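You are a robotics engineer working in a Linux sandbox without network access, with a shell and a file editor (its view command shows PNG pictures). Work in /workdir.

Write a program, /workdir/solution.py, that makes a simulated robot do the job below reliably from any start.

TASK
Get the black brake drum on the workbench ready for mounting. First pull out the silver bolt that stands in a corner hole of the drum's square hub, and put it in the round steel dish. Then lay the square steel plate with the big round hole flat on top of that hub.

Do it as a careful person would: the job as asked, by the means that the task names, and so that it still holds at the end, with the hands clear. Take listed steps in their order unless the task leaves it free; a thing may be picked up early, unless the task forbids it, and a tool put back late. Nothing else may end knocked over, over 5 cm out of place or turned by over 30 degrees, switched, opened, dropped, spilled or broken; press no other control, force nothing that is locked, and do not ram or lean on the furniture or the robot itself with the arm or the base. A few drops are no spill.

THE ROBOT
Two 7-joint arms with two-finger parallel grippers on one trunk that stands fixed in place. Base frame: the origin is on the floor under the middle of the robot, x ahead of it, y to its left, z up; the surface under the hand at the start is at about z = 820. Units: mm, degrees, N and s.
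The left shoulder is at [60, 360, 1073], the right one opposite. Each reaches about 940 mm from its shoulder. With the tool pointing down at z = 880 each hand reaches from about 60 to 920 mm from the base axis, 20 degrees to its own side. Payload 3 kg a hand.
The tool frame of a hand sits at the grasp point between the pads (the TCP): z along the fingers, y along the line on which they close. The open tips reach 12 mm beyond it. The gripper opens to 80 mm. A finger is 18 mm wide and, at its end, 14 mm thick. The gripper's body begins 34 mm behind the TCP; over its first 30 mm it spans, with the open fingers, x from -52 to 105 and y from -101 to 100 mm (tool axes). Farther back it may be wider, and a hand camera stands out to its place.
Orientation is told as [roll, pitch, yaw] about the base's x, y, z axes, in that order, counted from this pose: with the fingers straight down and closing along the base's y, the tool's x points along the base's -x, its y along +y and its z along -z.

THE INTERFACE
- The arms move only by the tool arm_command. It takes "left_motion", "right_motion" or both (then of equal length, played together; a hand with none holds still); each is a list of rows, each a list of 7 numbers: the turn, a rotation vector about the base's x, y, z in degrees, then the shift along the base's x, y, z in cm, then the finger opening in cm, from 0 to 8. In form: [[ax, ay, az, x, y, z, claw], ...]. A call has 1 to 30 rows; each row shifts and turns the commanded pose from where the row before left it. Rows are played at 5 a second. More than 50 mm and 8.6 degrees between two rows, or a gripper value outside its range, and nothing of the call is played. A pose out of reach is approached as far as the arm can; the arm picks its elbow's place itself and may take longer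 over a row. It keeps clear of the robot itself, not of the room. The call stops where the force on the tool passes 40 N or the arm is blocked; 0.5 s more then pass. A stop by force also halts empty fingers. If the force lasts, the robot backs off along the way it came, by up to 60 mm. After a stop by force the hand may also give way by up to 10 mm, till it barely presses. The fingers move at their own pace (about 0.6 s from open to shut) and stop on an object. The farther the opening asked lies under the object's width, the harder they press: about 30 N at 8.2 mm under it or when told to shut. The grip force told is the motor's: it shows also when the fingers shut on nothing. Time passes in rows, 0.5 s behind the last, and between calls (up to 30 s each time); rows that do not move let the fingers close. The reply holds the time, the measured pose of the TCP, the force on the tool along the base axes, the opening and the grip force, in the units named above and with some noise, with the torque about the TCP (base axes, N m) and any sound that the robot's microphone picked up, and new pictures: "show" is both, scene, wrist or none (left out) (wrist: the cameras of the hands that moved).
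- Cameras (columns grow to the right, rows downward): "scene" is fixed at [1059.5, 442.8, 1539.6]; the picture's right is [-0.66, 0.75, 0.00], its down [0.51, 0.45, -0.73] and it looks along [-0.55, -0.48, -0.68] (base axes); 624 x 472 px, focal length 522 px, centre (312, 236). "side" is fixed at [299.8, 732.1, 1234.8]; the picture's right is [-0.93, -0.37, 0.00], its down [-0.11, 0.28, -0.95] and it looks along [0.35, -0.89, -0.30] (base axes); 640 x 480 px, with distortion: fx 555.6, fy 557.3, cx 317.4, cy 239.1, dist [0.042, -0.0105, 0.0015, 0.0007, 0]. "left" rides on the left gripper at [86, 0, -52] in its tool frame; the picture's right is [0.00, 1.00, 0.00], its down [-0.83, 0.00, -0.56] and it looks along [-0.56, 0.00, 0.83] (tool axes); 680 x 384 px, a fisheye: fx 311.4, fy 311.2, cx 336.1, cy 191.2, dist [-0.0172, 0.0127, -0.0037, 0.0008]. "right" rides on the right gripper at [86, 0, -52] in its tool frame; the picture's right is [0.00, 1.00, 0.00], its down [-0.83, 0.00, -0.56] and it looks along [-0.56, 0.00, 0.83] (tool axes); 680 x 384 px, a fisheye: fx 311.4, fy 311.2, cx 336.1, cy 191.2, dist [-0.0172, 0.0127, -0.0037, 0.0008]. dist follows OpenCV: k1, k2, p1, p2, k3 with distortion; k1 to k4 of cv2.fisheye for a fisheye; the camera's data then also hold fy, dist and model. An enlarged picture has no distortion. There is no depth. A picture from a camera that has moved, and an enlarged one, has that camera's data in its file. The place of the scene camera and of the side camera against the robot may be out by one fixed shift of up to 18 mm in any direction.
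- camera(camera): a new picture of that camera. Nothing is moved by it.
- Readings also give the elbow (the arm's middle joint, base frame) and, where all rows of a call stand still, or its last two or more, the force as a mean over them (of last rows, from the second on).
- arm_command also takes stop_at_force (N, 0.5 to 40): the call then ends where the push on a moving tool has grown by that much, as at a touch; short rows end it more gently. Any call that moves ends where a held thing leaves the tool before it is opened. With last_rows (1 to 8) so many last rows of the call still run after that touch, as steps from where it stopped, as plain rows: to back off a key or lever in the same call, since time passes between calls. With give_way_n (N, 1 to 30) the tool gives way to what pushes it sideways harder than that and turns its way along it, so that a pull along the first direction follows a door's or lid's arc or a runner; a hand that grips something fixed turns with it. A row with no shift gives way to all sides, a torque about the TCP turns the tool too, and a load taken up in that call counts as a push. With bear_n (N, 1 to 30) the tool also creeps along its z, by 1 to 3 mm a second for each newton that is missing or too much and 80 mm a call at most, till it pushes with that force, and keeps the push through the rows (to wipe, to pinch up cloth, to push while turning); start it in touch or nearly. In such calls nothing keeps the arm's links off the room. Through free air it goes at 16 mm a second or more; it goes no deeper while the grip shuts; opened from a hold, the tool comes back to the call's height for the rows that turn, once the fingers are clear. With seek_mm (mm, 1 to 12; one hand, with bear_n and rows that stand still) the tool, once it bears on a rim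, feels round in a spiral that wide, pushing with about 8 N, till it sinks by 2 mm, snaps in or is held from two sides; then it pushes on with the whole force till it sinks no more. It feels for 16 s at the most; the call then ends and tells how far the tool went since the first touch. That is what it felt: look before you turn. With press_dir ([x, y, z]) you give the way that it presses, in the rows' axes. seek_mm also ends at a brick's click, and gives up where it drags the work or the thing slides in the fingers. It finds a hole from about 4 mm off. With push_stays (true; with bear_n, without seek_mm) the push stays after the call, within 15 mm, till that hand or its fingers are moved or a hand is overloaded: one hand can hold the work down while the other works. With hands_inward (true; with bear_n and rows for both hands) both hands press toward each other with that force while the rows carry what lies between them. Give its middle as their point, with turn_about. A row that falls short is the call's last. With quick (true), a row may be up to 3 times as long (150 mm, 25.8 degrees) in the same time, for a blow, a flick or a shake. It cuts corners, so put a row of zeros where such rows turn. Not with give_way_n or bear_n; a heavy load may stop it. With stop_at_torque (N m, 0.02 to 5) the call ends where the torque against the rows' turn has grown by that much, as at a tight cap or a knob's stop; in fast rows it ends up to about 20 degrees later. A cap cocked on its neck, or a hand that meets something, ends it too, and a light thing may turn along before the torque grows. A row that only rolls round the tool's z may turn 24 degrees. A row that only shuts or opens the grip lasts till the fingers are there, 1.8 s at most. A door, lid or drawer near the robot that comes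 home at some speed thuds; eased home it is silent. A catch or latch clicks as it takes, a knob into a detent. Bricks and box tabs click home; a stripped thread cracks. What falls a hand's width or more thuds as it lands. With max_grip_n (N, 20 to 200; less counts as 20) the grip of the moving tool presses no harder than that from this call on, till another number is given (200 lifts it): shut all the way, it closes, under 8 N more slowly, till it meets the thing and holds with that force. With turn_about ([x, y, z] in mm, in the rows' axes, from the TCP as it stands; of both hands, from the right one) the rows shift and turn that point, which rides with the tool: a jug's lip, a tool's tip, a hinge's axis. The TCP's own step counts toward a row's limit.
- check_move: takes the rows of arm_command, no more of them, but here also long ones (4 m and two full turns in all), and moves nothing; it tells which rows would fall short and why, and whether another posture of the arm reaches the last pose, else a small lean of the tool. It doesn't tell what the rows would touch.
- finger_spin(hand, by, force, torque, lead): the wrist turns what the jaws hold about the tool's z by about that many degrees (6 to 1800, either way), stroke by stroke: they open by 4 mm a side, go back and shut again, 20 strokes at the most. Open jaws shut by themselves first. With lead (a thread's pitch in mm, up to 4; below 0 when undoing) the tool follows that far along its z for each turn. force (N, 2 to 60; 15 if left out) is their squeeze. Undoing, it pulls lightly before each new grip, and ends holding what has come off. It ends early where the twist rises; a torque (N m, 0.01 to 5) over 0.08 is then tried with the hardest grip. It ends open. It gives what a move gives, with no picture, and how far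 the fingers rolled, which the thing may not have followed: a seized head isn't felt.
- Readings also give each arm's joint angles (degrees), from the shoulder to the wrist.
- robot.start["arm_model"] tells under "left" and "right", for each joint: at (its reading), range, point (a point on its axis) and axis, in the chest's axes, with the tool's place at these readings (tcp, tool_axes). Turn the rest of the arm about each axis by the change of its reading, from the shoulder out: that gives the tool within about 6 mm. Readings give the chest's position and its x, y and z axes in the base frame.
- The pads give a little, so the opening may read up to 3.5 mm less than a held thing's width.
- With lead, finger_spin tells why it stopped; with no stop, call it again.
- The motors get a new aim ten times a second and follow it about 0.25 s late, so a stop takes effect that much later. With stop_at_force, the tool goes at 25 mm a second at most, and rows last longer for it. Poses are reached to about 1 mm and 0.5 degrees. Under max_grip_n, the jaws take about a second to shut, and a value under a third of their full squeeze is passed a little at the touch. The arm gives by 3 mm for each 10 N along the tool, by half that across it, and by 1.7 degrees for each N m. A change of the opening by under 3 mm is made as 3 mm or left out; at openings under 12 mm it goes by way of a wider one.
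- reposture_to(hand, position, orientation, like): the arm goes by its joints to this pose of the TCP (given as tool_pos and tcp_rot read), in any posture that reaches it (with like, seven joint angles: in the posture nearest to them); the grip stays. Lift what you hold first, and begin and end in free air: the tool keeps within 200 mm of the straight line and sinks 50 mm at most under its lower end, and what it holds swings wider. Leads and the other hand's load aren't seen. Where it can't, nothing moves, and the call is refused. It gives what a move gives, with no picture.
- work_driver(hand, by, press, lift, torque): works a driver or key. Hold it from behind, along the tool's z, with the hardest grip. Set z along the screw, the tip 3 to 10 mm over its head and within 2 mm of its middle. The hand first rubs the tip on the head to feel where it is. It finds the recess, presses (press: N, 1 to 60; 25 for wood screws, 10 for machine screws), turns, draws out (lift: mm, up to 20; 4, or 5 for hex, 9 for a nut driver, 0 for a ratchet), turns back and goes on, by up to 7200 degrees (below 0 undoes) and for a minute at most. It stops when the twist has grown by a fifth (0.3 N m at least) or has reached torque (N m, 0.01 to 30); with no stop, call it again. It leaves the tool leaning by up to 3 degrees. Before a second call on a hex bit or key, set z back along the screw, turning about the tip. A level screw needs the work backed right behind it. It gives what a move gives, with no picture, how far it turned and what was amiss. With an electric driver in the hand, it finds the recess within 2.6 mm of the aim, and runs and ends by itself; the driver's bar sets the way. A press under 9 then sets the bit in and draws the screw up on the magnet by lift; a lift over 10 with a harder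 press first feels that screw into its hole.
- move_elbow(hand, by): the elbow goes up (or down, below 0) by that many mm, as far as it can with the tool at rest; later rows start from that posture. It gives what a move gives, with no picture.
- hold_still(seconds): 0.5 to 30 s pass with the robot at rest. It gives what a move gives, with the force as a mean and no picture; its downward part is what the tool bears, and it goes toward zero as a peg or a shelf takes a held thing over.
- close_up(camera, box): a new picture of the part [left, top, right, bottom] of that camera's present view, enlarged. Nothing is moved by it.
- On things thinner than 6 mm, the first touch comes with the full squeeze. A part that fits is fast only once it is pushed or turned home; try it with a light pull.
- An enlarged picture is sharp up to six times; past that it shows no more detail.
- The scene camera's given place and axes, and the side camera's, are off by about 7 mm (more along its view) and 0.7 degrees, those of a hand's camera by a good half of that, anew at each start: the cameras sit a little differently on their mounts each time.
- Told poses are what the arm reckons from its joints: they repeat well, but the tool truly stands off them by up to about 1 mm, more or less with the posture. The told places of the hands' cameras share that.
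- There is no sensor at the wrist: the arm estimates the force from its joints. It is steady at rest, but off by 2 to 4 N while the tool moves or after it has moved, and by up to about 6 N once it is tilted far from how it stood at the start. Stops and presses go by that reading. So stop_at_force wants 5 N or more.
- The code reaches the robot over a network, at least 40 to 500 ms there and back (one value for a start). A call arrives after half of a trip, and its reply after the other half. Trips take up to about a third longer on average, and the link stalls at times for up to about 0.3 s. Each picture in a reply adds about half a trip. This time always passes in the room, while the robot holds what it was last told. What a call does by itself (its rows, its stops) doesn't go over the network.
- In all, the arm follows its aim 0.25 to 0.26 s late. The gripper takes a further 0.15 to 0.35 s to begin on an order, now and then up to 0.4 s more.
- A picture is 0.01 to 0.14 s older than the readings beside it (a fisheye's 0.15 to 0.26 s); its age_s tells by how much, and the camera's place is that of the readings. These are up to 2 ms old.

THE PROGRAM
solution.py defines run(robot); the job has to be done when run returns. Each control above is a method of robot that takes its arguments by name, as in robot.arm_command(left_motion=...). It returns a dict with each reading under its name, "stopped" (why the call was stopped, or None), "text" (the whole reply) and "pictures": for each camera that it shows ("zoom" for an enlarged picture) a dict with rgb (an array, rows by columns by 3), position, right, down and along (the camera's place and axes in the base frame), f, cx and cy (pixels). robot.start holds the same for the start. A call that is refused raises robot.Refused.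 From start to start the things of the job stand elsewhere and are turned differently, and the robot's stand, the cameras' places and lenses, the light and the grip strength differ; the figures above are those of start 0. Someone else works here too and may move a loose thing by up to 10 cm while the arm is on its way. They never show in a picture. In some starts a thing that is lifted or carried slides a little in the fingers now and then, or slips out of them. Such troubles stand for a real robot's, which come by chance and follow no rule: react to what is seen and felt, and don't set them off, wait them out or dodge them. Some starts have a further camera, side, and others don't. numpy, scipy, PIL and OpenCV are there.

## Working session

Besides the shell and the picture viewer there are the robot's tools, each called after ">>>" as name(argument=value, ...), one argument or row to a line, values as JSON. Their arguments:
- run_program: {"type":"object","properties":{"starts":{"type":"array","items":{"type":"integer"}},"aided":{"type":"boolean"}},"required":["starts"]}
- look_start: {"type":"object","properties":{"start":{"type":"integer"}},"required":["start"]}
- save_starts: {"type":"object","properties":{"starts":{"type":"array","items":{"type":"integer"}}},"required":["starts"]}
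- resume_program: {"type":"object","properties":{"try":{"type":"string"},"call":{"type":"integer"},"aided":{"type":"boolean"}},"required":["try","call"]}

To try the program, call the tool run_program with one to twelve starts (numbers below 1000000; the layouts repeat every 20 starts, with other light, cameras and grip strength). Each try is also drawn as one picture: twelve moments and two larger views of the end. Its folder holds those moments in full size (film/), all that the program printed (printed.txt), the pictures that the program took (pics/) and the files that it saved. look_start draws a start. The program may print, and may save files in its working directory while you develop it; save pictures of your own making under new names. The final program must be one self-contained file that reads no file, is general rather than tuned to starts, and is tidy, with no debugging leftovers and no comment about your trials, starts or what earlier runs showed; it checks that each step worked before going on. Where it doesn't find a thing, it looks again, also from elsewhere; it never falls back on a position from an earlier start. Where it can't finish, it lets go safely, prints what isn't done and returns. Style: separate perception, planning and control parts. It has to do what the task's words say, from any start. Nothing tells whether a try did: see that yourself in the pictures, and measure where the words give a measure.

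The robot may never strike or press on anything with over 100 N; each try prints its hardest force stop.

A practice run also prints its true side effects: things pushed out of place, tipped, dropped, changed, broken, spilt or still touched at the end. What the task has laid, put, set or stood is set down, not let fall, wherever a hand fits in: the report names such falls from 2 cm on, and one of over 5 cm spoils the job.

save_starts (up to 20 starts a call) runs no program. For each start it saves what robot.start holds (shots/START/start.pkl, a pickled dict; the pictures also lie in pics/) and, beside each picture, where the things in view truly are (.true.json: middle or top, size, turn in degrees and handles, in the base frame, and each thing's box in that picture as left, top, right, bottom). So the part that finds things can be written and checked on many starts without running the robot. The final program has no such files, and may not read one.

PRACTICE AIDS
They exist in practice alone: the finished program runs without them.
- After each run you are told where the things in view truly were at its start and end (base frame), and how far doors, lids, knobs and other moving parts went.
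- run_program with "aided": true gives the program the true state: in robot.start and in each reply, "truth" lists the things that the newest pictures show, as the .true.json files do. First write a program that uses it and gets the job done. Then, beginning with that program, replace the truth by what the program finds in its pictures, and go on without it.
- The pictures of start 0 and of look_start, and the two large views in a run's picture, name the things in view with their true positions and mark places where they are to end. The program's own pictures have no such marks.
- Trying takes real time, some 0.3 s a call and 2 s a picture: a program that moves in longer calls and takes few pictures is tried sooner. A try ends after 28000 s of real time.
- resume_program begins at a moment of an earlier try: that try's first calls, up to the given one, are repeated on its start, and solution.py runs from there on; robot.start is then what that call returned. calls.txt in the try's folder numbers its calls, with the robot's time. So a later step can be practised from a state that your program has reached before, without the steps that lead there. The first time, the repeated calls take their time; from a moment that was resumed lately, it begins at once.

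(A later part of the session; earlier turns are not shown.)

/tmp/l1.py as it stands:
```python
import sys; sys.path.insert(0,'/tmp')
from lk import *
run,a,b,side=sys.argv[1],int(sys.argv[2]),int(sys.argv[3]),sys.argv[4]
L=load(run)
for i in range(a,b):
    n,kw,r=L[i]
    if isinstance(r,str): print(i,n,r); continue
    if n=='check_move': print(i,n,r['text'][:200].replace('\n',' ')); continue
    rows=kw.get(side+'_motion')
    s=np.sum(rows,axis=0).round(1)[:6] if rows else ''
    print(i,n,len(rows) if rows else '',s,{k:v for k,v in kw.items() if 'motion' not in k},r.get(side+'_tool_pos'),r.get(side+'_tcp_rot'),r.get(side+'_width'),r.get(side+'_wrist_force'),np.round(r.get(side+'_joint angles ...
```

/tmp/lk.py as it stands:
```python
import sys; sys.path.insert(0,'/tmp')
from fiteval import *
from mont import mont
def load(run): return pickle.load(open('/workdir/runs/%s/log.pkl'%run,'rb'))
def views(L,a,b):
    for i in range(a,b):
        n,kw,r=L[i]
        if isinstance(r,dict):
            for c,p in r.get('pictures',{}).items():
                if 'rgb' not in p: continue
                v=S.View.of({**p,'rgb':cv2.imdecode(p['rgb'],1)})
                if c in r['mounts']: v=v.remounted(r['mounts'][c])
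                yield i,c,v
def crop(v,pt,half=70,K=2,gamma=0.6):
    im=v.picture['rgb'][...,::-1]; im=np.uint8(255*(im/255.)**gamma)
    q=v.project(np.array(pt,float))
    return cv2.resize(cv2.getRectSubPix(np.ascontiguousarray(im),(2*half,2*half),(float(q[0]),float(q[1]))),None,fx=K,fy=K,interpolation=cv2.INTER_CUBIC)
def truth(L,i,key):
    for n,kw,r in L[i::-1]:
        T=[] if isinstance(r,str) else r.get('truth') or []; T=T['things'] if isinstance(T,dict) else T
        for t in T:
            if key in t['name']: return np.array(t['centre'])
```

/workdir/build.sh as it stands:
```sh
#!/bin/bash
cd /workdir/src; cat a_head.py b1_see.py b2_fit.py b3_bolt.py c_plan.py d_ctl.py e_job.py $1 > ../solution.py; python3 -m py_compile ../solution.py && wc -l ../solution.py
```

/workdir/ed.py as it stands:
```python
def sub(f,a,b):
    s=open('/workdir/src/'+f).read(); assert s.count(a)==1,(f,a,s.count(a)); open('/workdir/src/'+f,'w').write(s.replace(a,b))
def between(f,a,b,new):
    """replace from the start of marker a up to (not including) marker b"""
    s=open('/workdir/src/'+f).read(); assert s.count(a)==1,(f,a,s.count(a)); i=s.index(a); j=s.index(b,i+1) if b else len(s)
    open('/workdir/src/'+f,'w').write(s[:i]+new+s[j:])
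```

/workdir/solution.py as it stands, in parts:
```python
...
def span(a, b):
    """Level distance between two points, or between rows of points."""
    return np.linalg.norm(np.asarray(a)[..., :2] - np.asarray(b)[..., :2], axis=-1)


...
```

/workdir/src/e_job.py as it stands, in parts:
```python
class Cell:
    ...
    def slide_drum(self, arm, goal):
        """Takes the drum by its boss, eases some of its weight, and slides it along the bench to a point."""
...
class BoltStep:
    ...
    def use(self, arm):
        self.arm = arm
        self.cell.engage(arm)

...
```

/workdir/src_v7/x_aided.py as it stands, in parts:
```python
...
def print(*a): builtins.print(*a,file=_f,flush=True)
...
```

```bash
cd /workdir; cat src/e_job.py
```

```text
class Cell:
    """The robot at its bench: it gets the arms about, and keeps what is known of the things up to date."""

    def __init__(self, robot):
        self.robot = robot
        self.arms = [Arm(robot, side) for side in SIDES]
        self.world = World()
        self.ruled_out = []         # (part, place) where a close look did not show that part

    def way(self, arm, goals, then=lambda goal: [], load=()):
        """Waypoints to the first of the goals that the arm can reach, and can go on from as `then` tells; or None."""
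        for goal in goals[:12]:
            waypoints = route(arm.reach, self.world, arm.aim, goal, load)
            if arm.can_pass(waypoints + then(goal)):
                return waypoints
        return self.way(arm, goals, then) if goals and not load and self.unwind(arm, goals[0].pos) else None

    def unwind(self, arm, point):
        """Brings an arm that is wound up into an easy posture, high up on its way to a point. Tells whether it did."""
        for start in (arm.aim, arm.reach.drawn_in(arm.aim)) if arm.is_wound_up else ():
            waypoints = route(arm.reach, self.world, arm.aim, start.at_height(max(start.pos[2], FREE_AIR)))
            if arm.can_pass(waypoints):
                arm.move(waypoints, arm.pace)
                arm.reposture(arm.reach.drawn_in(Pose(point, arm.reach.direction(point))).at_height(FREE_AIR))
                return not arm.is_wound_up
        return False

    def go(self, arm, goals, *options, **named):
        """Follows the way to one of the goals, and returns that goal."""
        waypoints = self.way(arm, goals, *options, **named)
        if waypoints is None:
            raise Trouble(f"the {arm.side} arm has no way to where it is needed")
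        arm.move(waypoints, arm.pace)
        return waypoints[-1]

    def views_from(self, arm, choices):
        """Views of the hand camera: one from each list of poses in which the arm can reach any."""
        for goals in choices:
            waypoints = self.way(arm, goals)
            if waypoints:
                arm.move(waypoints, arm.pace)
                yield arm.view()

    def hover(self, arm, goals, then=lambda goal: [], load=()):
        """Goes to over the first of the goals that the arm can reach; returns that goal."""
        def onward(above):
            return [above.raised(-HOVER), *then(above.raised(-HOVER))]

        return self.go(arm, [goal.raised(HOVER) for goal in goals], onward, load).raised(-HOVER)

    def park(self, *arms):
        for arm in arms:
            if span(arm.aim.pos, arm.reach.rest.pos) > 10:
                self.go(arm, [arm.reach.rest])

    def engage(self, arm):
        self.park(*(other for other in self.arms if other is not arm))

    def fixed_view(self, camera="scene"):
        self.park(*self.arms)
        return View.of(self.robot.camera(camera=camera)["pictures"][camera])

    def overviews(self):
        """Views of the whole bench: from the fixed cameras first, then from the hands."""
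        for camera in ("scene", "side"):
            if camera in self.robot.start["pictures"]:
                yield self.fixed_view(camera)
        for arm in self.arms:
            self.engage(arm)
            yield from self.views_from(arm, ([pose] for pose in arm.reach.lookouts()))

    def seek(self, *parts):
        """Finds roughly those of the parts whose place is not known."""
        missing = [part for part in parts if getattr(self.world, part.name) is None]
        views = self.overviews()
        while missing:
            view = next(views, None)
            if view is None:
                self.ruled_out.clear()
                raise Trouble(f"the {missing[0].name} is nowhere to be seen")
            for part in list(missing):
                avoided = [place for other, place in self.ruled_out if other is part]
                avoided += [self.world.drum] if self.world.drum is not None else []
                for place in rough_places(view, part, BENCH_Z):
                    if all(span(place.pos, other.pos) > 60 for other in avoided):
                        setattr(self.world, part.name, place)
                        missing.remove(part)
                        break

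    def sight(self, arm, part):
        """Finds a part in a new picture from where the hand is. Returns that view, and how far the part has moved."""
        known = getattr(self.world, part.name)
        picture = arm.picture()
        place = arm.eye.find(picture, part, known.pos, 130)
        if place is None:
            return arm.eye.view(picture), np.inf
        place = place.turned(180) if abs(wrap(place.yaw - known.yaw)) > 90 else place
        setattr(self.world, part.name, place)
        return arm.eye.view(picture), span(place.pos, known.pos) + abs(wrap(place.yaw - known.yaw))

    def examine(self, arm, part, windings, **framing):
        """Looks at a part from several sides, following it if it is not where it was; returns the views."""
        views = []
        for winding in (*windings, windings[0], -windings[0] + 30):
            known = getattr(self.world, part.name)
            self.go(arm, look_poses(arm.reach, self.world, known.above(part.top), winding, **framing))
            view, shift = self.sight(arm, part)
            views = [*views, view] if shift < 25 else [view] if shift < 60 else []
            if len(views) == len(windings):
                return views
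        if views:
            return views
        self.ruled_out.append((part, known))
        setattr(self.world, part.name, None)
        raise Trouble(f"the {part.name} is not where it was thought to be")

    def confirm(self, arm, part):
        """Updates the place of a part from where the hand hovers; returns its small shift.

        Where too little of the part is in the picture to measure it, the piece that shows has to be in its place.
        """
        known = getattr(self.world, part.name)
        view, shift = self.sight(arm, part)
        cut_off = np.isinf(shift) and share_shown(view, part.outline, known) < 0.85
        if shift > 10 and not (cut_off and has_stayed(view, part.rough_outline, known)):
            raise Trouble(f"the {part.name} is not seen in its place")
        return getattr(self.world, part.name).pos - known.pos

    def slide_drum(self, arm, goal):
        """Takes the drum by its boss, eases some of its weight, and slides it along the bench to a point."""
        world = self.world
        arm.grip(80)
        self.examine(arm, DRUM, (55, -55))
        shift = drum_stroke(world, goal)
        arm.grip(BOSS_OPENING)
        grasp = self.hover(arm, ranked(boss_grasps(arm.reach, world, shift)), lambda grasp: [grasp.shifted(shift)])
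        grasp = grasp.shifted(self.confirm(arm, DRUM))
        if arm.feel(grasp):
            raise Trouble("the fingers met something beside the boss")
        arm.grip(0)
        arm.play([grasp.raised(1.5 * PRELOAD)])
        arm.feel(arm.aim.shifted(shift), DRUM_FORCE)
        world.drum = replace(world.drum, pos=world.drum.pos + (arm.pos - grasp.pos) * (1, 1, 0))
        arm.grip(80)
        arm.withdraw()
        self.examine(arm, DRUM, (55, -55))

    def filled_holes(self, arm, expected):
        """Looks at the drum, and tells which corner holes of its hub are not seen to be empty.

        If those are more than expected, it also looks from higher up, since the boss may have hidden one.
        """
        empty = np.zeros(len(CORNER_HOLES), bool)
        for windings, framing in (((55, -55), {}), ((90, -90), {"height": 170, "angle": 24})):
            for view in self.examine(arm, DRUM, windings, **framing):
                empty |= open_holes(view, self.world.drum)
            if np.sum(~empty) <= expected:
                break
        return CORNER_HOLES[~empty]


# ======================================================================================
# The job
# ======================================================================================

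ATTEMPTS = 10
HARMLESS_FALL = 30.0


class BoltStep:
    """Brings the bolt from its hole in the hub into the dish."""

    def __init__(self, cell):
        self.cell, self.world = cell, cell.world
        self.lead = self.arm = None     # the arm that is best placed for this step, and the one at work
        self.survey = []            # (pose of the hand or None, view), from while the bolt's place was known
        self.blind_spots = []       # where the bolt lay loose in those views, and would not show as a change
        self.loosened = self.delivered = False
        self.came_down = False      # whether the bolt last left the hand low in the dish
        self.tries_in_dish = 5      # left for taking up a bolt that fell into the dish
        self.slide_back = None      # the arm that has slid the drum off a dropped bolt, and where the drum belongs

    @property
    def goal(self):
        return "the drum is not back in its place" if self.delivered else "the bolt is not in the dish"

    def attempt(self):
        self.cell.seek(DRUM, DISH)
        if not self.loosened:
            self.lead = min(self.cell.arms, key=lambda arm: max(
                span(arm.reach.shoulder, self.world.drum.pos) + 30, span(arm.reach.shoulder, self.world.dish.pos)))
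        if not self.delivered:
            self.deliver()
        if self.slide_back:
            self.put_drum_back()

    def deliver(self):
        if not (self.arm and self.arm.holds):
            lost_at = (self.arm or self.lead).last_held_at
            self.use(self.lead)
            self.arm.grip(80)
            if self.loosened:
                self.retrieve(lost_at)
            else:
                self.take_from_hub()
        if self.arm.holds:
            self.lay_in_dish()
        self.delivered = True

    def use(self, arm):
        self.arm = arm
        self.cell.engage(arm)

    def take_from_hub(self):
        scene = self.cell.fixed_view()
        holes = self.cell.filled_holes(self.arm, 1)
        if len(holes) != 1:
            raise Trouble(f"{len(holes)} holes of the hub look filled")
        head = self.world.drum.to_base((*holes[0], BOLT_TOP))
        self.take_survey(scene, head + box_points((-11, 11), (-11, 11), (2, HUB_TOP - BOLT_TOP)))
        self.pull(head)

    def take_survey(self, scene, bolt_space):
        """Keeps pictures of the drum and of the way to the dish, so that a dropped bolt would show as a change."""
        arm, world = self.arm, self.world
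        views = [(arm.aim, view) for view in self.cell.views_from(arm, survey_poses(arm.reach, world))]
        world.drum = by_label([view for _, view in views], world.drum)
        self.survey = [(None, scene)] + [(pose, view.without(bolt_space)) for pose, view in views]

    def pull(self, head):
        """Draws the bolt out of its hole; `head` is the place of its top."""
        arm, world = self.arm, self.world
        on_drum = world.drum.to_own(head)
        arm.grip(0)
        grasp = self.cell.hover(arm, ranked(bolt_grasps(arm.reach, world, head)),
                                lambda grasp: [grasp.raised(THREAD_START).swung(head, UNSCREW).raised(HOVER)])
        self.cell.confirm(arm, DRUM)
        grasp, head = grasp.shifted(world.drum.to_base(on_drum) - head), world.drum.to_base(on_drum)

        touch = touch_pose(grasp, head)
        arm.move([touch.raised(25)], SLOW)
        touched = arm.feel(touch.raised(-OVERRUN))
        standing = arm.pos[2] - touch.pos[2]
        if not touched or not has_stayed(arm.view(), DRUM.rough_outline, world.drum):
            raise Trouble("the bolt's head was not felt where it was seen")
        arm.move([grasp.raised(standing + BOLT_HEAD + 3)], SLOW)
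        arm.grip(BOLT_OPENING)
        if arm.feel(grasp.raised(standing)):
            raise Trouble("the fingers met something beside the bolt")
        arm.settle(grasp.raised(standing))
        arm.grip(0)
        if not 11 < arm.width < 18.5:
            raise Trouble(f"the fingers shut to {arm.width:.0f} mm, not on the bolt's head")
        bolt = Place(head + (standing - BOLT_LENGTH / 2) * UP).seen_from(arm)
        self.loosened = True
        self.unscrew(grasp.raised(standing + (THREAD_START if standing < THREAD_START / 2 else 0)), head)
        self.lift(bolt, grasp.pos[2] + HOVER)

    def unscrew(self, at_thread, head):
        """Draws the bolt up to where its thread catches, and frees it by turning anticlockwise under a light pull."""
        arm = self.arm
        arm.feel(at_thread, PULL_FORCE, 0.25)
        for _ in range(3):
            pulling = arm.aim.at_height(arm.pos[2] + PRELOAD)
            arm.play([pulling.swung(head, UNSCREW / 3 * share) for share in (0, 0, *np.linspace(0, 1, 15))])
            if not arm.feel(arm.aim.at_height(at_thread.pos[2] + 15), PULL_FORCE, 1.0):
                return
        raise Trouble("the bolt is still caught in its hole")

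    def lift(self, bolt, z):
        self.arm.holds, self.came_down = bolt, False
        self.arm.move([self.arm.aim.at_height(z)], SLOW)
        self.check_hold()

    def check_hold(self):
        if self.arm.width < EMPTY or not self.arm.holds:
            raise Trouble("the bolt has slipped out")

    def retrieve(self, lost_at):
        """Finds the bolt after it has left the hand, and takes it up again unless it may stay where it lies."""
        arm, world = self.arm, self.world
        contents = self.chart_dish()
        heads = [world.drum.to_base((*hole, BOLT_TOP)) for hole in self.cell.filled_holes(arm, 1)]
        pairs = self.repeat_survey()
        changes = Changes.between(pairs, world.relief(lost_at))
        fits = []
        for spot in [*(head - 12 * UP for head in heads), *self.blind_spots, *changes.spots()]:
            fits.append(self.inspect(spot, changes))
            for head in heads:
                if stands_in_hole(fits[-1], head):
                    return self.pull(head)
            if fits[-1].score > BOLT_SURE:
                break
        bolt = max(fits, key=lambda fit: fit.score)
        hidden = change_under_drum(pairs, world.drum) if bolt.score < BOLT_SURE else None
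        if hidden is not None:
            bolt = self.uncover(hidden) or bolt
        if bolt.score < BOLT_LIKELY:
            raise Trouble("the dropped bolt is nowhere to be seen")
        return self.take_from_dish(bolt, contents) if self.is_in_dish(bolt) else self.pick_up(bolt, contents)

    def is_in_dish(self, bolt):
        return bolt.score > BOLT_LIKELY and span(bolt.pos, self.world.dish.pos) < DISH_FLOOR_RADIUS

    def take_from_dish(self, bolt, contents):
        """Takes up a bolt that fell into the dish from high up, to lay it down properly; if need be, it is first
        rolled away from the wall."""
        if self.came_down or not self.tries_in_dish:
            return print("The bolt lies in the dish, and is left there.")
        self.tries_in_dish -= 1
        for _ in range(3):
            touches = ranked(rollings(self.arm.reach, self.world, bolt))
< truncated lines 313-354 >
...st first, by the arm at work, or else by the other one, which then takes over."""
        for arm in sorted(self.cell.arms, key=lambda arm: arm is not self.arm):
            grasps = ranked(loose_grasps(arm.reach, self.world, bolt, contents))
            if grasps:
                self.use(arm)
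            if self.cell.way(arm, [grasp.raised(HOVER) for grasp in grasps], lambda above: [above.raised(-HOVER)]):
                return grasps
        return []

    def uncover(self, spot):
        """Slides the drum off a spot at its foot and returns the place of the bolt there; None if it has no room."""
        cell, world = self.cell, self.world
        bench = bench_chart([view for pose, view in self.survey if pose], world.drum.pos, DRUM_RADIUS + 85)
        slides = ranked((cost + (arm is not self.lead), (arm, goal))
                        for arm in cell.arms for cost, goal in drum_slides(arm.reach, world, bench, spot))
        if not slides:
            return None
        arm, goal = slides[0]
        self.slide_back = self.slide_back or (arm, world.drum.pos)
        self.use(arm)
        cell.slide_drum(arm, goal)
        self.use(self.lead)
        bolt = self.inspect(spot)
        if bolt.score < BOLT_LIKELY:
            self.put_drum_back()
            raise Trouble("the bolt does not show where the drum stood over it")
        self.take_survey(cell.fixed_view(), bolt.to_base(box_points((-11, 11), (-11, 11), (-22, 22))))
        self.blind_spots = [bolt.pos]
        return bolt

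    def put_drum_back(self):
        arm, home = self.slide_back
        self.use(arm)
        self.cell.slide_drum(arm, home)
        if span(self.world.drum.pos, home) > 20:
            raise Trouble("the drum did not slide back")
        self.slide_back = None

    def straddle(self, grasps):
        """Brings the open fingers down beside the loose bolt; where something is in their way, it tries elsewhere."""
        arm = self.arm
        for tries_left in range(4)[::-1]:
            grasp = self.cell.hover(arm, grasps)
            arm.grip(grasp.opening)
            if arm.feel(grasp.raised(-2)):
                arm.play([arm.aim.raised(1.5)])
            grasps = [other for other in grasps
                      if span(other.pos, grasp.pos) > 8 or abs(wrap(other.yaw - grasp.yaw, 180)) > 40]
            if arm.pos[2] < grasp.pos[2] + 5 or not (grasps and tries_left):
                return grasp
            arm.rise()

    def pick_up(self, bolt, contents):
        grasps = self.choose_grasps(bolt, contents)
        room = span(bolt.pos, self.world.drum.pos) - DRUM_RADIUS
        if bolt.pos[2] < BENCH_Z + DRUM_UNDERSIDE and room < (22 if grasps else 55):
            bolt = self.uncover(bolt.pos) or bolt
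            grasps = self.choose_grasps(bolt, contents)
        if not grasps:
            raise Trouble("neither hand can get at the dropped bolt")
        grasp, arm = self.straddle(grasps), self.arm
        arm.grip(0)
        if arm.width < EMPTY:
            raise Trouble("the fingers missed the bolt")
        held = bolt.seen_from(arm)
        if arm.feel(arm.aim.shifted(12 * (bolt.axes[:, 2] if bolt.lean < 55 else UP)), PULL_FORCE):
            raise Trouble("what the fingers hold does not come up")
        self.lift(held, grasp.pos[2] + HOVER)

    def lay_in_dish(self):
        arm, world = self.arm, self.world
        contents = self.chart_dish()
        laying = self.cell.hover(arm, bolt_layings(arm.reach, world, arm.holds, arm.width + RELEASE, contents))
        laying = laying.shifted(self.cell.confirm(arm, DISH))
        arm.feel(laying.raised(-4))
        self.came_down = not arm.holds and arm.last_held_at[2] < laying.pos[2] + HARMLESS_FALL
        self.check_hold()
        if arm.pos[2] > laying.pos[2] + 14 or not has_stayed(arm.view(), DISH.outline, world.dish):
            raise Trouble("the bolt did not get down into the dish")
        laid_at = np.append(arm.holds.carried_by(arm).pos[:2], BENCH_Z + DISH_FLOOR + FLANGE_RADIUS)
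        self.came_down = True
        self.let_go()
        arm.grip(80)
        if not self.is_in_dish(self.inspect(laid_at)):
            raise Trouble("the bolt does not show where it was laid in the dish")

    def let_go(self):
        self.arm.holds = None
        self.arm.grip(self.arm.width + RELEASE)
        self.arm.rise()

    def recover(self):
        """Gets the hand clear after a trouble. It keeps the bolt if that is out of its hole."""
        arm = self.arm
        if arm is None:
            return
        arm.grip(arm.opening)
        if arm.width < EMPTY:
            arm.holds = None
        if not arm.holds and arm.opening == 0:
            arm.grip(arm.width + RELEASE)
        if arm.pos[2] < BENCH_Z + 220:
            arm.rise()

    def give_up(self):
        """Sets a bolt that is still in the hand down on the bench, and leaves the drum where it belongs."""
        arm = self.arm
        if arm and arm.holds:
            self.cell.hover(arm, bench_layings(arm.reach, self.world))
            if arm.feel(arm.aim.at_height(BENCH_Z)):
                self.let_go()
        if self.slide_back and not arm.holds:
            self.put_drum_back()


class PlateStep:
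    """Lays the plate on the hub."""
    goal = "the plate does not lie flat on the hub"

    def __init__(self, cell):
        self.cell, self.world = cell, cell.world
        self.arm = None
        self.pick_up = None         # the pose at which the held plate was taken
        self.unfit_spots = []       # where the plate could not be set down
        self.mounted = False

    def attempt(self):
        for _ in range(4):
            if not self.mounted:
                self.cell.seek(DRUM, DISH, PLATE)
                plan = self.choose()
                {"mount": self.mount, "lift": self.shift, "slide": self.slide, "drag": self.drag}[plan.kind](plan)
        if not self.mounted:
            raise Trouble("the plate could not be brought within reach of the hub")
        self.check()

    def chart_bench(self):
        """Charts the bare bench from the scene camera, set right by the drum, whose place a hand has measured."""
        world, view = self.world, self.cell.fixed_view()
        plate, drum = rough_place_near(view, PLATE, world.plate), rough_place_near(view, DRUM, world.drum)
        if plate:
            chart = bench_chart([view], plate.pos, PLATE_RADIUS + 35).without([plate.pos], PLATE_RADIUS + 12)
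            shift = world.drum.pos - drum.pos if drum else world.plate.pos - plate.pos
            world.bench = Chart(chart.grid + shift, chart.taken)
        if world.bench:
            world.bench = world.bench.blocked([world.dish.pos, *self.unfit_spots], DISH_RADIUS)

    def choose(self):
        """Plans the next move of the plate, looks at it with the arm that is to make it, and goes over it."""
        cell, world = self.cell, self.world
        self.chart_bench()
        reaches = [arm.reach for arm in cell.arms]
        for arm in dict.fromkeys(cell.arms[reaches.index(reach)] for reach in handiest(reaches, world)):
            self.arm = arm
            cell.engage(arm)
            arm.grip(80)
            sees_drum = bool(ranked(mounts(arm.reach, world)))
            if sees_drum and len(cell.filled_holes(arm, 0)):
                raise Trouble("the hub is not bare")
            cell.examine(arm, PLATE, (0,) if sees_drum else (55, -55))
            arm.grip(0)
            plans = [plan for plan in transfers(reaches, world) if plan.reach is arm.reach]
            plans = [plan for plan in plans if sees_drum or plan.kind != "mount"][:15]
            plan = self.approach(plans)
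            if not plan and plans and cell.unwind(arm, world.plate.pos):
                plan = self.approach(plans)
            if plan:
                return replace(plan, grasp=plan.grasp.shifted(cell.confirm(arm, PLATE)))
        raise Trouble("neither arm has a way to move the plate")

    def approach(self, plans):
        """Goes over the grasp of the first plan that the arm can carry out, and returns that plan, or None."""
        arm = self.arm
        for plan in plans:
            there = route(arm.reach, self.world, arm.aim, plan.grasp.raised(HOVER))
            lifted = plan.kind in ("mount", "lift")
            onward = route(arm.reach, self.world, there[-1], plan.laying.raised(OVER_BOSS)) if lifted else []
            if arm.can_pass([*there, plan.grasp, *onward, plan.laying]):
                arm.move(there)
                return plan
        return None

    def enter(self, grasp):
        """Puts the shut fingers into the plate's hole, down to the bench. Returns the grasp, set right by what
        was seen and felt."""
        arm, world = self.arm, self.world
        arm.move([grasp.raised(25)], SLOW)
        lift = PLATE_THICK - spread_depth(grasp.tilt)
        touched = arm.feel(grasp.raised(-lift - OVERRUN))
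        plate = sight_held_plate(arm.view(), world.plate)
        if not touched or plate is None or arm.pos[2] > grasp.pos[2] + 4:
            raise Trouble("the fingers did not get into the plate's hole")
        grasp = grasp.shifted((plate.pos - world.plate.pos) * (1, 1, 0)).at_height(arm.pos[2] - 0.6 + lift)
        world.plate = plate.laid_at(BENCH_Z)
        return grasp

    def slide(self, plan):
        """Slides the plate along the bench, with the shut fingers in its hole."""
        arm = self.arm
        grasp = self.enter(plan.grasp).at_height(arm.pos[2] + 2)
        arm.move([grasp], SLOW)
        stuck = arm.feel(plan.laying.at_height(grasp.pos[2]), SLIDE_FORCE, 5.0)
        self.world.plate = replace(self.world.plate, pos=self.world.plate.pos + (arm.pos - grasp.pos) * (1, 1, 0))
        arm.move([arm.aim.shifted(4 * heading(bearing(grasp.pos - arm.pos)))], SLOW)
        arm.rise()
        if stuck:
            raise Trouble("the plate met something on the bench")

    def drag(self, plan):
        """Draws the plate along the bench, with the finger tips pressed on it."""
        shift = (plan.laying.pos - plan.grasp.pos) * (1, 1, 0)
        self.arm.drag(plan.grasp, shift, DRAG_FORCE)
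        self.world.plate = replace(self.world.plate, pos=self.world.plate.pos + shift)

    def lift(self, plan):
        """Lifts the plate on the fingers, spread in its hole."""
        arm = self.arm
        self.pick_up = self.enter(plan.grasp)
        arm.settle(self.pick_up)
        arm.grip(SPREAD)
        if not self.has_hold():
            raise Trouble("the fingers found no hold in the plate's hole")
        arm.holds = self.world.plate.seen_from(arm)
        arm.rise()
        self.check_hold(arm.view())

    def has_hold(self):
        return self.arm.width < SPREAD - 3

    def check_hold(self, view):
        """Sees how the plate hangs on the fingers, and returns the space that it takes up."""
        arm = self.arm
        plate = sight_held_plate(view, arm.holds.carried_by(arm))
        if plate is None or not self.has_hold():
            raise Trouble("the plate is not seen in the hand")
        arm.holds = plate.seen_from(arm)
        return plate.to_base(PLATE_HULL)

    def shift(self, plan):
        self.lift(plan)
        self.set_down(plan.laying)

    def set_down(self, laying):
        arm = self.arm
        self.cell.hover(arm, [laying], load=[arm.holds.to_base(PLATE_HULL)])
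        if not arm.feel(laying.raised(-OVERRUN), SEAT_FORCE) or arm.pos[2] > laying.pos[2] + 12:
            self.unfit_spots.append(laying.pos)
            raise Trouble("the plate did not come down on the bench")
        self.world.plate = arm.holds.carried_by(arm).laid_at(BENCH_Z)
        self.let_go()

    def mount(self, plan):
        def over_boss():
            return min((pose for _, pose in hub_layings(arm.reach, world, arm.holds, arm.aim)),
                       key=lambda pose: abs(pose.yaw - plan.laying.yaw))

        def check_drum():
            view = arm.view()
            if not has_stayed(view.without(self.check_hold(view)), DRUM_EDGE, world.drum):
                raise Trouble("the drum has moved")

        arm, world = self.arm, self.world
        self.lift(plan)
        self.cell.go(arm, [over_boss().raised(OVER_BOSS)], load=[arm.holds.to_base(PLATE_HULL)])
        check_drum()
        laying = over_boss()
        arm.settle(laying.raised(6))
        if not arm.feel(laying.raised(-PLATE_THICK / 2 - OVERRUN), SEAT_FORCE):
            raise Trouble("the plate did not come down on the boss")
        check_drum()
        self.let_go()
        self.mounted = True

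    def let_go(self):
        """Shuts the fingers and draws them out of the hole; spreading them again shows that the plate has stayed."""
        arm = self.arm
        arm.play([arm.aim.raised(1.5)])
        arm.grip(0)
        arm.rise(OVER_BOSS)
        arm.grip(SPREAD)
        if self.has_hold():
            raise Trouble("the plate has not come off the fingers")
        arm.holds = None
        arm.rise()

    def check(self):
        """Sees that the plate lies flat on the hub, round the boss. If it is not on the hub, it has to be sought."""
        arm, world = self.arm, self.world
        seat = world.drum.above(HUB_TOP)
        arm.grip(80)
        on_hub = False
        for view in self.cell.views_from(arm, (look_poses(arm.reach, world, seat, w) for w in (0, 55, -55))):
            plate, _ = locate(view, PLATE.outline, seat, 30, (0, 6, 12), lean=5.0)
            if plate.score > SURE and plate.lean < 2.5 and span(plate.pos, seat) < 5 and plate.pos[2] < seat[2] + 4:
                return
            on_hub = on_hub or plate.score > SURE
        if not on_hub:
            self.mounted, world.plate = False, None
        raise Trouble("the plate is not seen flat on the hub")

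    def recover(self):
        """Gets the hand clear after a trouble. A plate that is still in it goes back to where it was taken."""
        arm = self.arm
        if arm is None:
            return
        if arm.holds and not self.has_hold():
            arm.holds = self.world.plate = None
        if arm.holds:
            self.set_down(self.pick_up)
        elif arm.pos[2] < BENCH_Z + 220:
            arm.rise()

    give_up = recover


def carry_out(step, refusal):
    """Tries a step until it has worked; if it will not, lets go safely. Tells whether it is done."""
    for action in (step.attempt, step.recover) * ATTEMPTS + (step.give_up,):
        try:
            action()
            if action == step.attempt:
                return True
        except (Trouble, refusal) as trouble:
            print(f"Trouble: {trouble}.")
    return False


def run(robot):
    cell = Cell(robot)
    steps = [BoltStep(cell), PlateStep(cell)]
    while steps and carry_out(steps[0], robot.Refused):
        steps.pop(0)
    for step in steps:
        print(f"Not done: {step.goal}.")
    try:
        cell.park(*cell.arms)
    except (Trouble, robot.Refused) as trouble:
        print(f"The hands are not parked: {trouble}.")
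```

```bash
cd /workdir; python3 /tmp/l1.py 061_start21 28 38 right; cat runs/061_start21/printed.txt | head -40
```

```text
28 camera   {'camera': 'right'} None None None None [0] None
29 arm_command 1 [0. 0. 0. 0. 0. 0.] {} [583.4, -194.3, 925.4] [-0.1, 0.1, -38.5] 80.2 [-1.3, -1.4, -0.8] [7, 12, 11, 127, -3, 42, 58] None
30 check_move every row is in reach
31 arm_command 18 [  0.    0.   95.1  18.3 -14.6  12.7] {} [766.9, -340.6, 1052.3] [0.3, 0.2, 56.4] 80.2 [-0.4, 1.9, -1.7] [-10, 31, 16, 78, -9, 72, -50] None
32 camera   {'camera': 'right'} None None None None [0] None
33 check_move every row is in reach
34 arm_command 21 [   0.    0. -110.    0.   -0.    0.] {} [766.9, -340.4, 1052.4] [0.3, 0.1, -53.4] 80.2 [0.2, -0.8, -2.3] [2, 30, -1, 79, 1, 71, 55] None
35 camera   {'camera': 'right'} None None None None [0] None
36 arm_command 1 [0. 0. 0. 0. 0. 0.] {} [766.9, -340.5, 1052.4] [0.3, 0.1, -53.4] 61.9 [0.3, -1.0, -2.2] [2, 30, -1, 79, 1, 71, 55] None
37 arm_command 1 [0. 0. 0. 0. 0. 0.] {} [766.9, -340.5, 1052.4] [0.3, 0.1, -53.4] 61.9 [0.2, -0.9, -2.3] [2, 30, -1, 79, 1, 71, 55] None
[28 39s] slides 12 7
[36 53s] Trouble: the right arm has no way to where it is needed.
[83 138s] Trouble: the right arm has no way to where it is needed.
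[85 141s] Trouble: the right arm has no way to where it is needed.
[86 142s] Trouble: the right arm has no way to where it is needed.
[87 143s] Trouble: the right arm has no way to where it is needed.
[88 144s] Trouble: the right arm has no way to where it is needed.
[89 145s] Trouble: the right arm has no way to where it is needed.
[97 163s] Not done: the bolt is not in the dish.
[97 163s] Not done: the plate does not lie flat on the hub.
```

```bash
cd /workdir; grep -n "def drum_slides" -B3 -A50 src/c_plan.py; cat src/x_over.py
```

```text
309-            yield inward / 4 + reach.strain(pose, pose.raised(HOVER)) + reach.crowding(pose, world), pose
310-
311-
312:def drum_slides(reach, world, bench, spot):
313-    """(cost, goal) of the ways to slide the drum off a spot at its foot: over bare bench, and not toward an edge."""
314-    here, radius = world.drum.pos, span(world.drum.pos, spot)
315-    for off in range(-70, 71, 10):
316-        ahead, aside, _ = radius * heading(off)
317-        shift = max(np.sqrt(DRUM_BERTH ** 2 - aside ** 2) - ahead, 25) * heading(bearing(here - spot) + off)
318-        goal, inset = here + shift, bench.inset(here + shift)
319-        if inset > DRUM_STANCE and span(goal, world.dish.pos) > DRUM_RADIUS + DISH_RADIUS + 10:
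320-            rim = goal + circle(DRUM_RADIUS + 10, 0).points
321-            cost = min((cost for cost, _ in boss_grasps(reach, world, drum_stroke(world, goal))), default=np.inf)
322-            cost += np.linalg.norm(shift) / 30 + max(0, DRUM_RADIUS - inset) / 15
323-            yield cost + np.sum((bench.room(rim) < 1) & (span(rim, here) > DRUM_BERTH)) / 4, goal
324-
325-
326-def drum_stroke(world, goal):
327-    """The shift of the hand that brings the drum to a point."""
328-    return goal - world.drum.pos + DRUM_LAG * heading(bearing(goal - world.drum.pos))
329-
330-
331-def boss_grasps(reach, world, shift):
332-    """(cost, pose) of the grasps of the drum's boss, closing about along the shift, with which it can be slid."""
333-    seat = world.drum.above(HUB_TOP + 2.5)
334-    for yaw, tilt in itertools.product(reach.yaws(seat, 10), (0, -8, -15)):
335-        pose = Pose(seat + heading(yaw) * (TIP_LENGTH - 4) * np.sin(np.radians(tilt)), yaw, tilt)
336-        pose, askew = pose.raised(pose.tip_drop), abs(wrap(yaw + 90 - bearing(shift), 180))
337-        if askew < 20:
338-            ends = pose, pose.shifted(shift)
339-            yield askew / 20 + abs(tilt) / 15 + reach.strain(*ends, *(end.raised(HOVER) for end in ends)), pose
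340-
341-
342-def bolt_layings(reach, world, bolt, opening, chart):
343-    """Poses that lay the held bolt into the dish, as flat as can be and on a free part of its floor.
344-
345-    bolt: its place in the tool frame. opening: that of the fingers as they let go. chart: what lies in the dish.
346-    """
347-    floor = world.dish.above(DISH_FLOOR)
348-    spots = floor + box_points(np.arange(-44, 45, 4), np.arange(-44, 45, 4), (0,))
349-    spots = spots[span(spots, floor) < 45]
350-    along, radii = np.array([-22, -12, 0, 10, 18]), np.array([4, 5, 6, FLANGE_RADIUS, 9])
351-    options = []
352-    for yaw, tilt in itertools.product(reach.yaws(floor, 15), (30, 20, 10, 0, -10, -20)):
353-        hold = Pose(np.zeros(3), yaw, tilt)
354-        held = bolt.carried_by(hold)
355-        way = heading(bearing(held.axes[:, 2]))
356-        free = (chart.room(spots[:, None] + along[:, None] * way) - radii).min(axis=1)
357-        lowest = min(held.pos[2] - bolt_drop(held.lean), -hold.tip_drop)
358-        tip = np.append(held.above(-BOLT_LENGTH / 2)[:2], lowest)
359-        for index in np.argsort(-free)[:12]:
360-            pose = hold.shifted(spots[index] - way * BOLT_LENGTH / 2 - tip)
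361-            if world.dish_gap(pose.raised(3).to_base(finger_points(opening))).min() > 2:
362-                cost = reach.strain(pose, pose.raised(HOVER)) + reach.crowding(pose, world)

_lay, _pull = BoltStep.lay_in_dish, BoltStep.pull
ATTEMPTS = 7
def _pull2(self, head):
    if not hasattr(self, 'spot'):
        world, cell = self.world, self.cell
        rng = np.random.default_rng(int(abs(cell.robot.start['left_tool_pos'][0] * 10 + world.dish.pos[0] * 1000)))
        way = bearing(world.dish.pos - world.drum.pos) + rng.uniform(-40, 40)
        self.home, own = world.drum.pos, world.drum.to_own(head)
        self.spot = self.home + rng.uniform(100, 122) * heading(way)
        bench = bench_chart([view for pose, view in self.survey if pose], world.drum.pos, DRUM_RADIUS + 85)
        def clear(arm, goal):
            g = ranked(boss_grasps(arm.reach, world, goal - world.drum.pos))[:1]
            return g and span(g[0].to_base(finger_points(80)), head).min() > 14 and span(g[0].to_base(finger_points(45)), head).min() > 14
        slides = ranked((cost + (arm is not self.lead), (arm, goal)) for arm in cell.arms for cost, goal in drum_slides(arm.reach, world, bench, self.spot))
        n = len(slides); slides = [s for s in slides if clear(*s)]
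        print('slides', n, len(slides))
        if not slides: raise SystemExit
        self.slider, goal = slides[0]
        self.use(self.slider); cell.slide_drum(self.slider, goal + (goal - self.home) * .2)
        self.use(self.lead)
        head = world.drum.to_base(own)
    _pull(self, head)
def _drop(self):
    if getattr(self, 'dropped', 0):
        return _lay(self)
    arm, world, cell = self.arm, self.world, self.cell
    poses = [Pose(self.spot + 35 * UP, yaw, tilt) for yaw in arm.reach.yaws(self.spot, 10) for tilt in (0, 10, 20, 30)]
    poses = ranked((arm.reach.strain(p) + arm.reach.crowding(p, world, 3) - p.tilt / 100, p) for p in poses)
    cell.hover(arm, poses)
    arm.feel(arm.aim.at_height(BENCH_Z + 15))
    self.let_go()
    self.dropped = 1
    for _ in range(3):
        miss = self.home - world.drum.pos
        if np.linalg.norm(miss) > 5:
            self.use(self.slider); cell.slide_drum(self.slider, self.home)
    arm.last_held_at = self.spot + 150 * UP
    raise Trouble('placed, drum off by %.0f' % span(self.home, world.drum.pos))
BoltStep.lay_in_dish, BoltStep.pull = _drop, _pull2
_cud = change_under_drum
def change_under_drum(pairs, drum):
    s = _cud(pairs, drum)
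    print('hidden', None if s is None else (np.round(s), 'r %.0f' % span(s, drum.pos)))
    return s
_rs = BoltStep.repeat_survey
def _rs2(self):
    pairs = _rs(self)
    self.nsv = getattr(self, 'nsv', 0) + 1
    pk = lambda v: (v.picture, v.tone.astype(np.float16), v.pos, v.axes)
    import pickle
    pickle.dump(dict(pairs=[(pk(a), pk(b)) for a, b in pairs], drum=(self.world.drum.pos, self.world.drum.axes), dish=self.world.dish.pos, truth=_t2(self)), open('pairs%d.pkl' % self.nsv, 'wb'))
    return pairs
BoltStep.repeat_survey = _rs2
```

```bash
cd /workdir; python3 - <<'E'
from ed import *
sub('e_job.py','''        arm, home = self.slide_back
        self.use(arm)
        self.cell.slide_drum(arm, home)
        if span''','''        arm, home = self.slide_back
        if span(self.world.drum.pos, home) > 8:
            self.use(arm)
            self.cell.slide_drum(arm, home)
        if span''')
E
./build.sh; rm -rf src_v8; cp -r src src_v8; cp solution.py v8_solution.py; awk 'length>120' solution.py; grep -n "print(" solution.py; python3 -m pyflakes solution.py 2>&1 | head
python3 - <<'E'
import ast,re,collections
src=open('/workdir/solution.py').read()
t=ast.parse(src)
names=[]
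for n in ast.walk(t):
    if isinstance(n,(ast.FunctionDef,ast.ClassDef)): names.append(n.name)
for n in t.body:
    if isinstance(n,ast.Assign):
        for tg in n.targets:
            for x in ast.walk(tg):
                if isinstance(x,ast.Name): names.append(x.id)
    if isinstance(n,(ast.Import,ast.ImportFrom)):
        for a in n.names: names.append((a.asname or a.name).split('.')[0])
for nm in names:
    if len(re.findall(r'\b'+re.escape(nm)+r'\b',src))<2: print('unused',nm)
E
```

```text
2095 ../solution.py
1712:            return print("The bolt lies in the dish, and is left there.")
2081:            print(f"Trouble: {trouble}.")
2091:        print(f"Not done: {step.goal}.")
2095:        print(f"The hands are not parked: {trouble}.")
python3.13: No module named pyflakes
unused __add__
```

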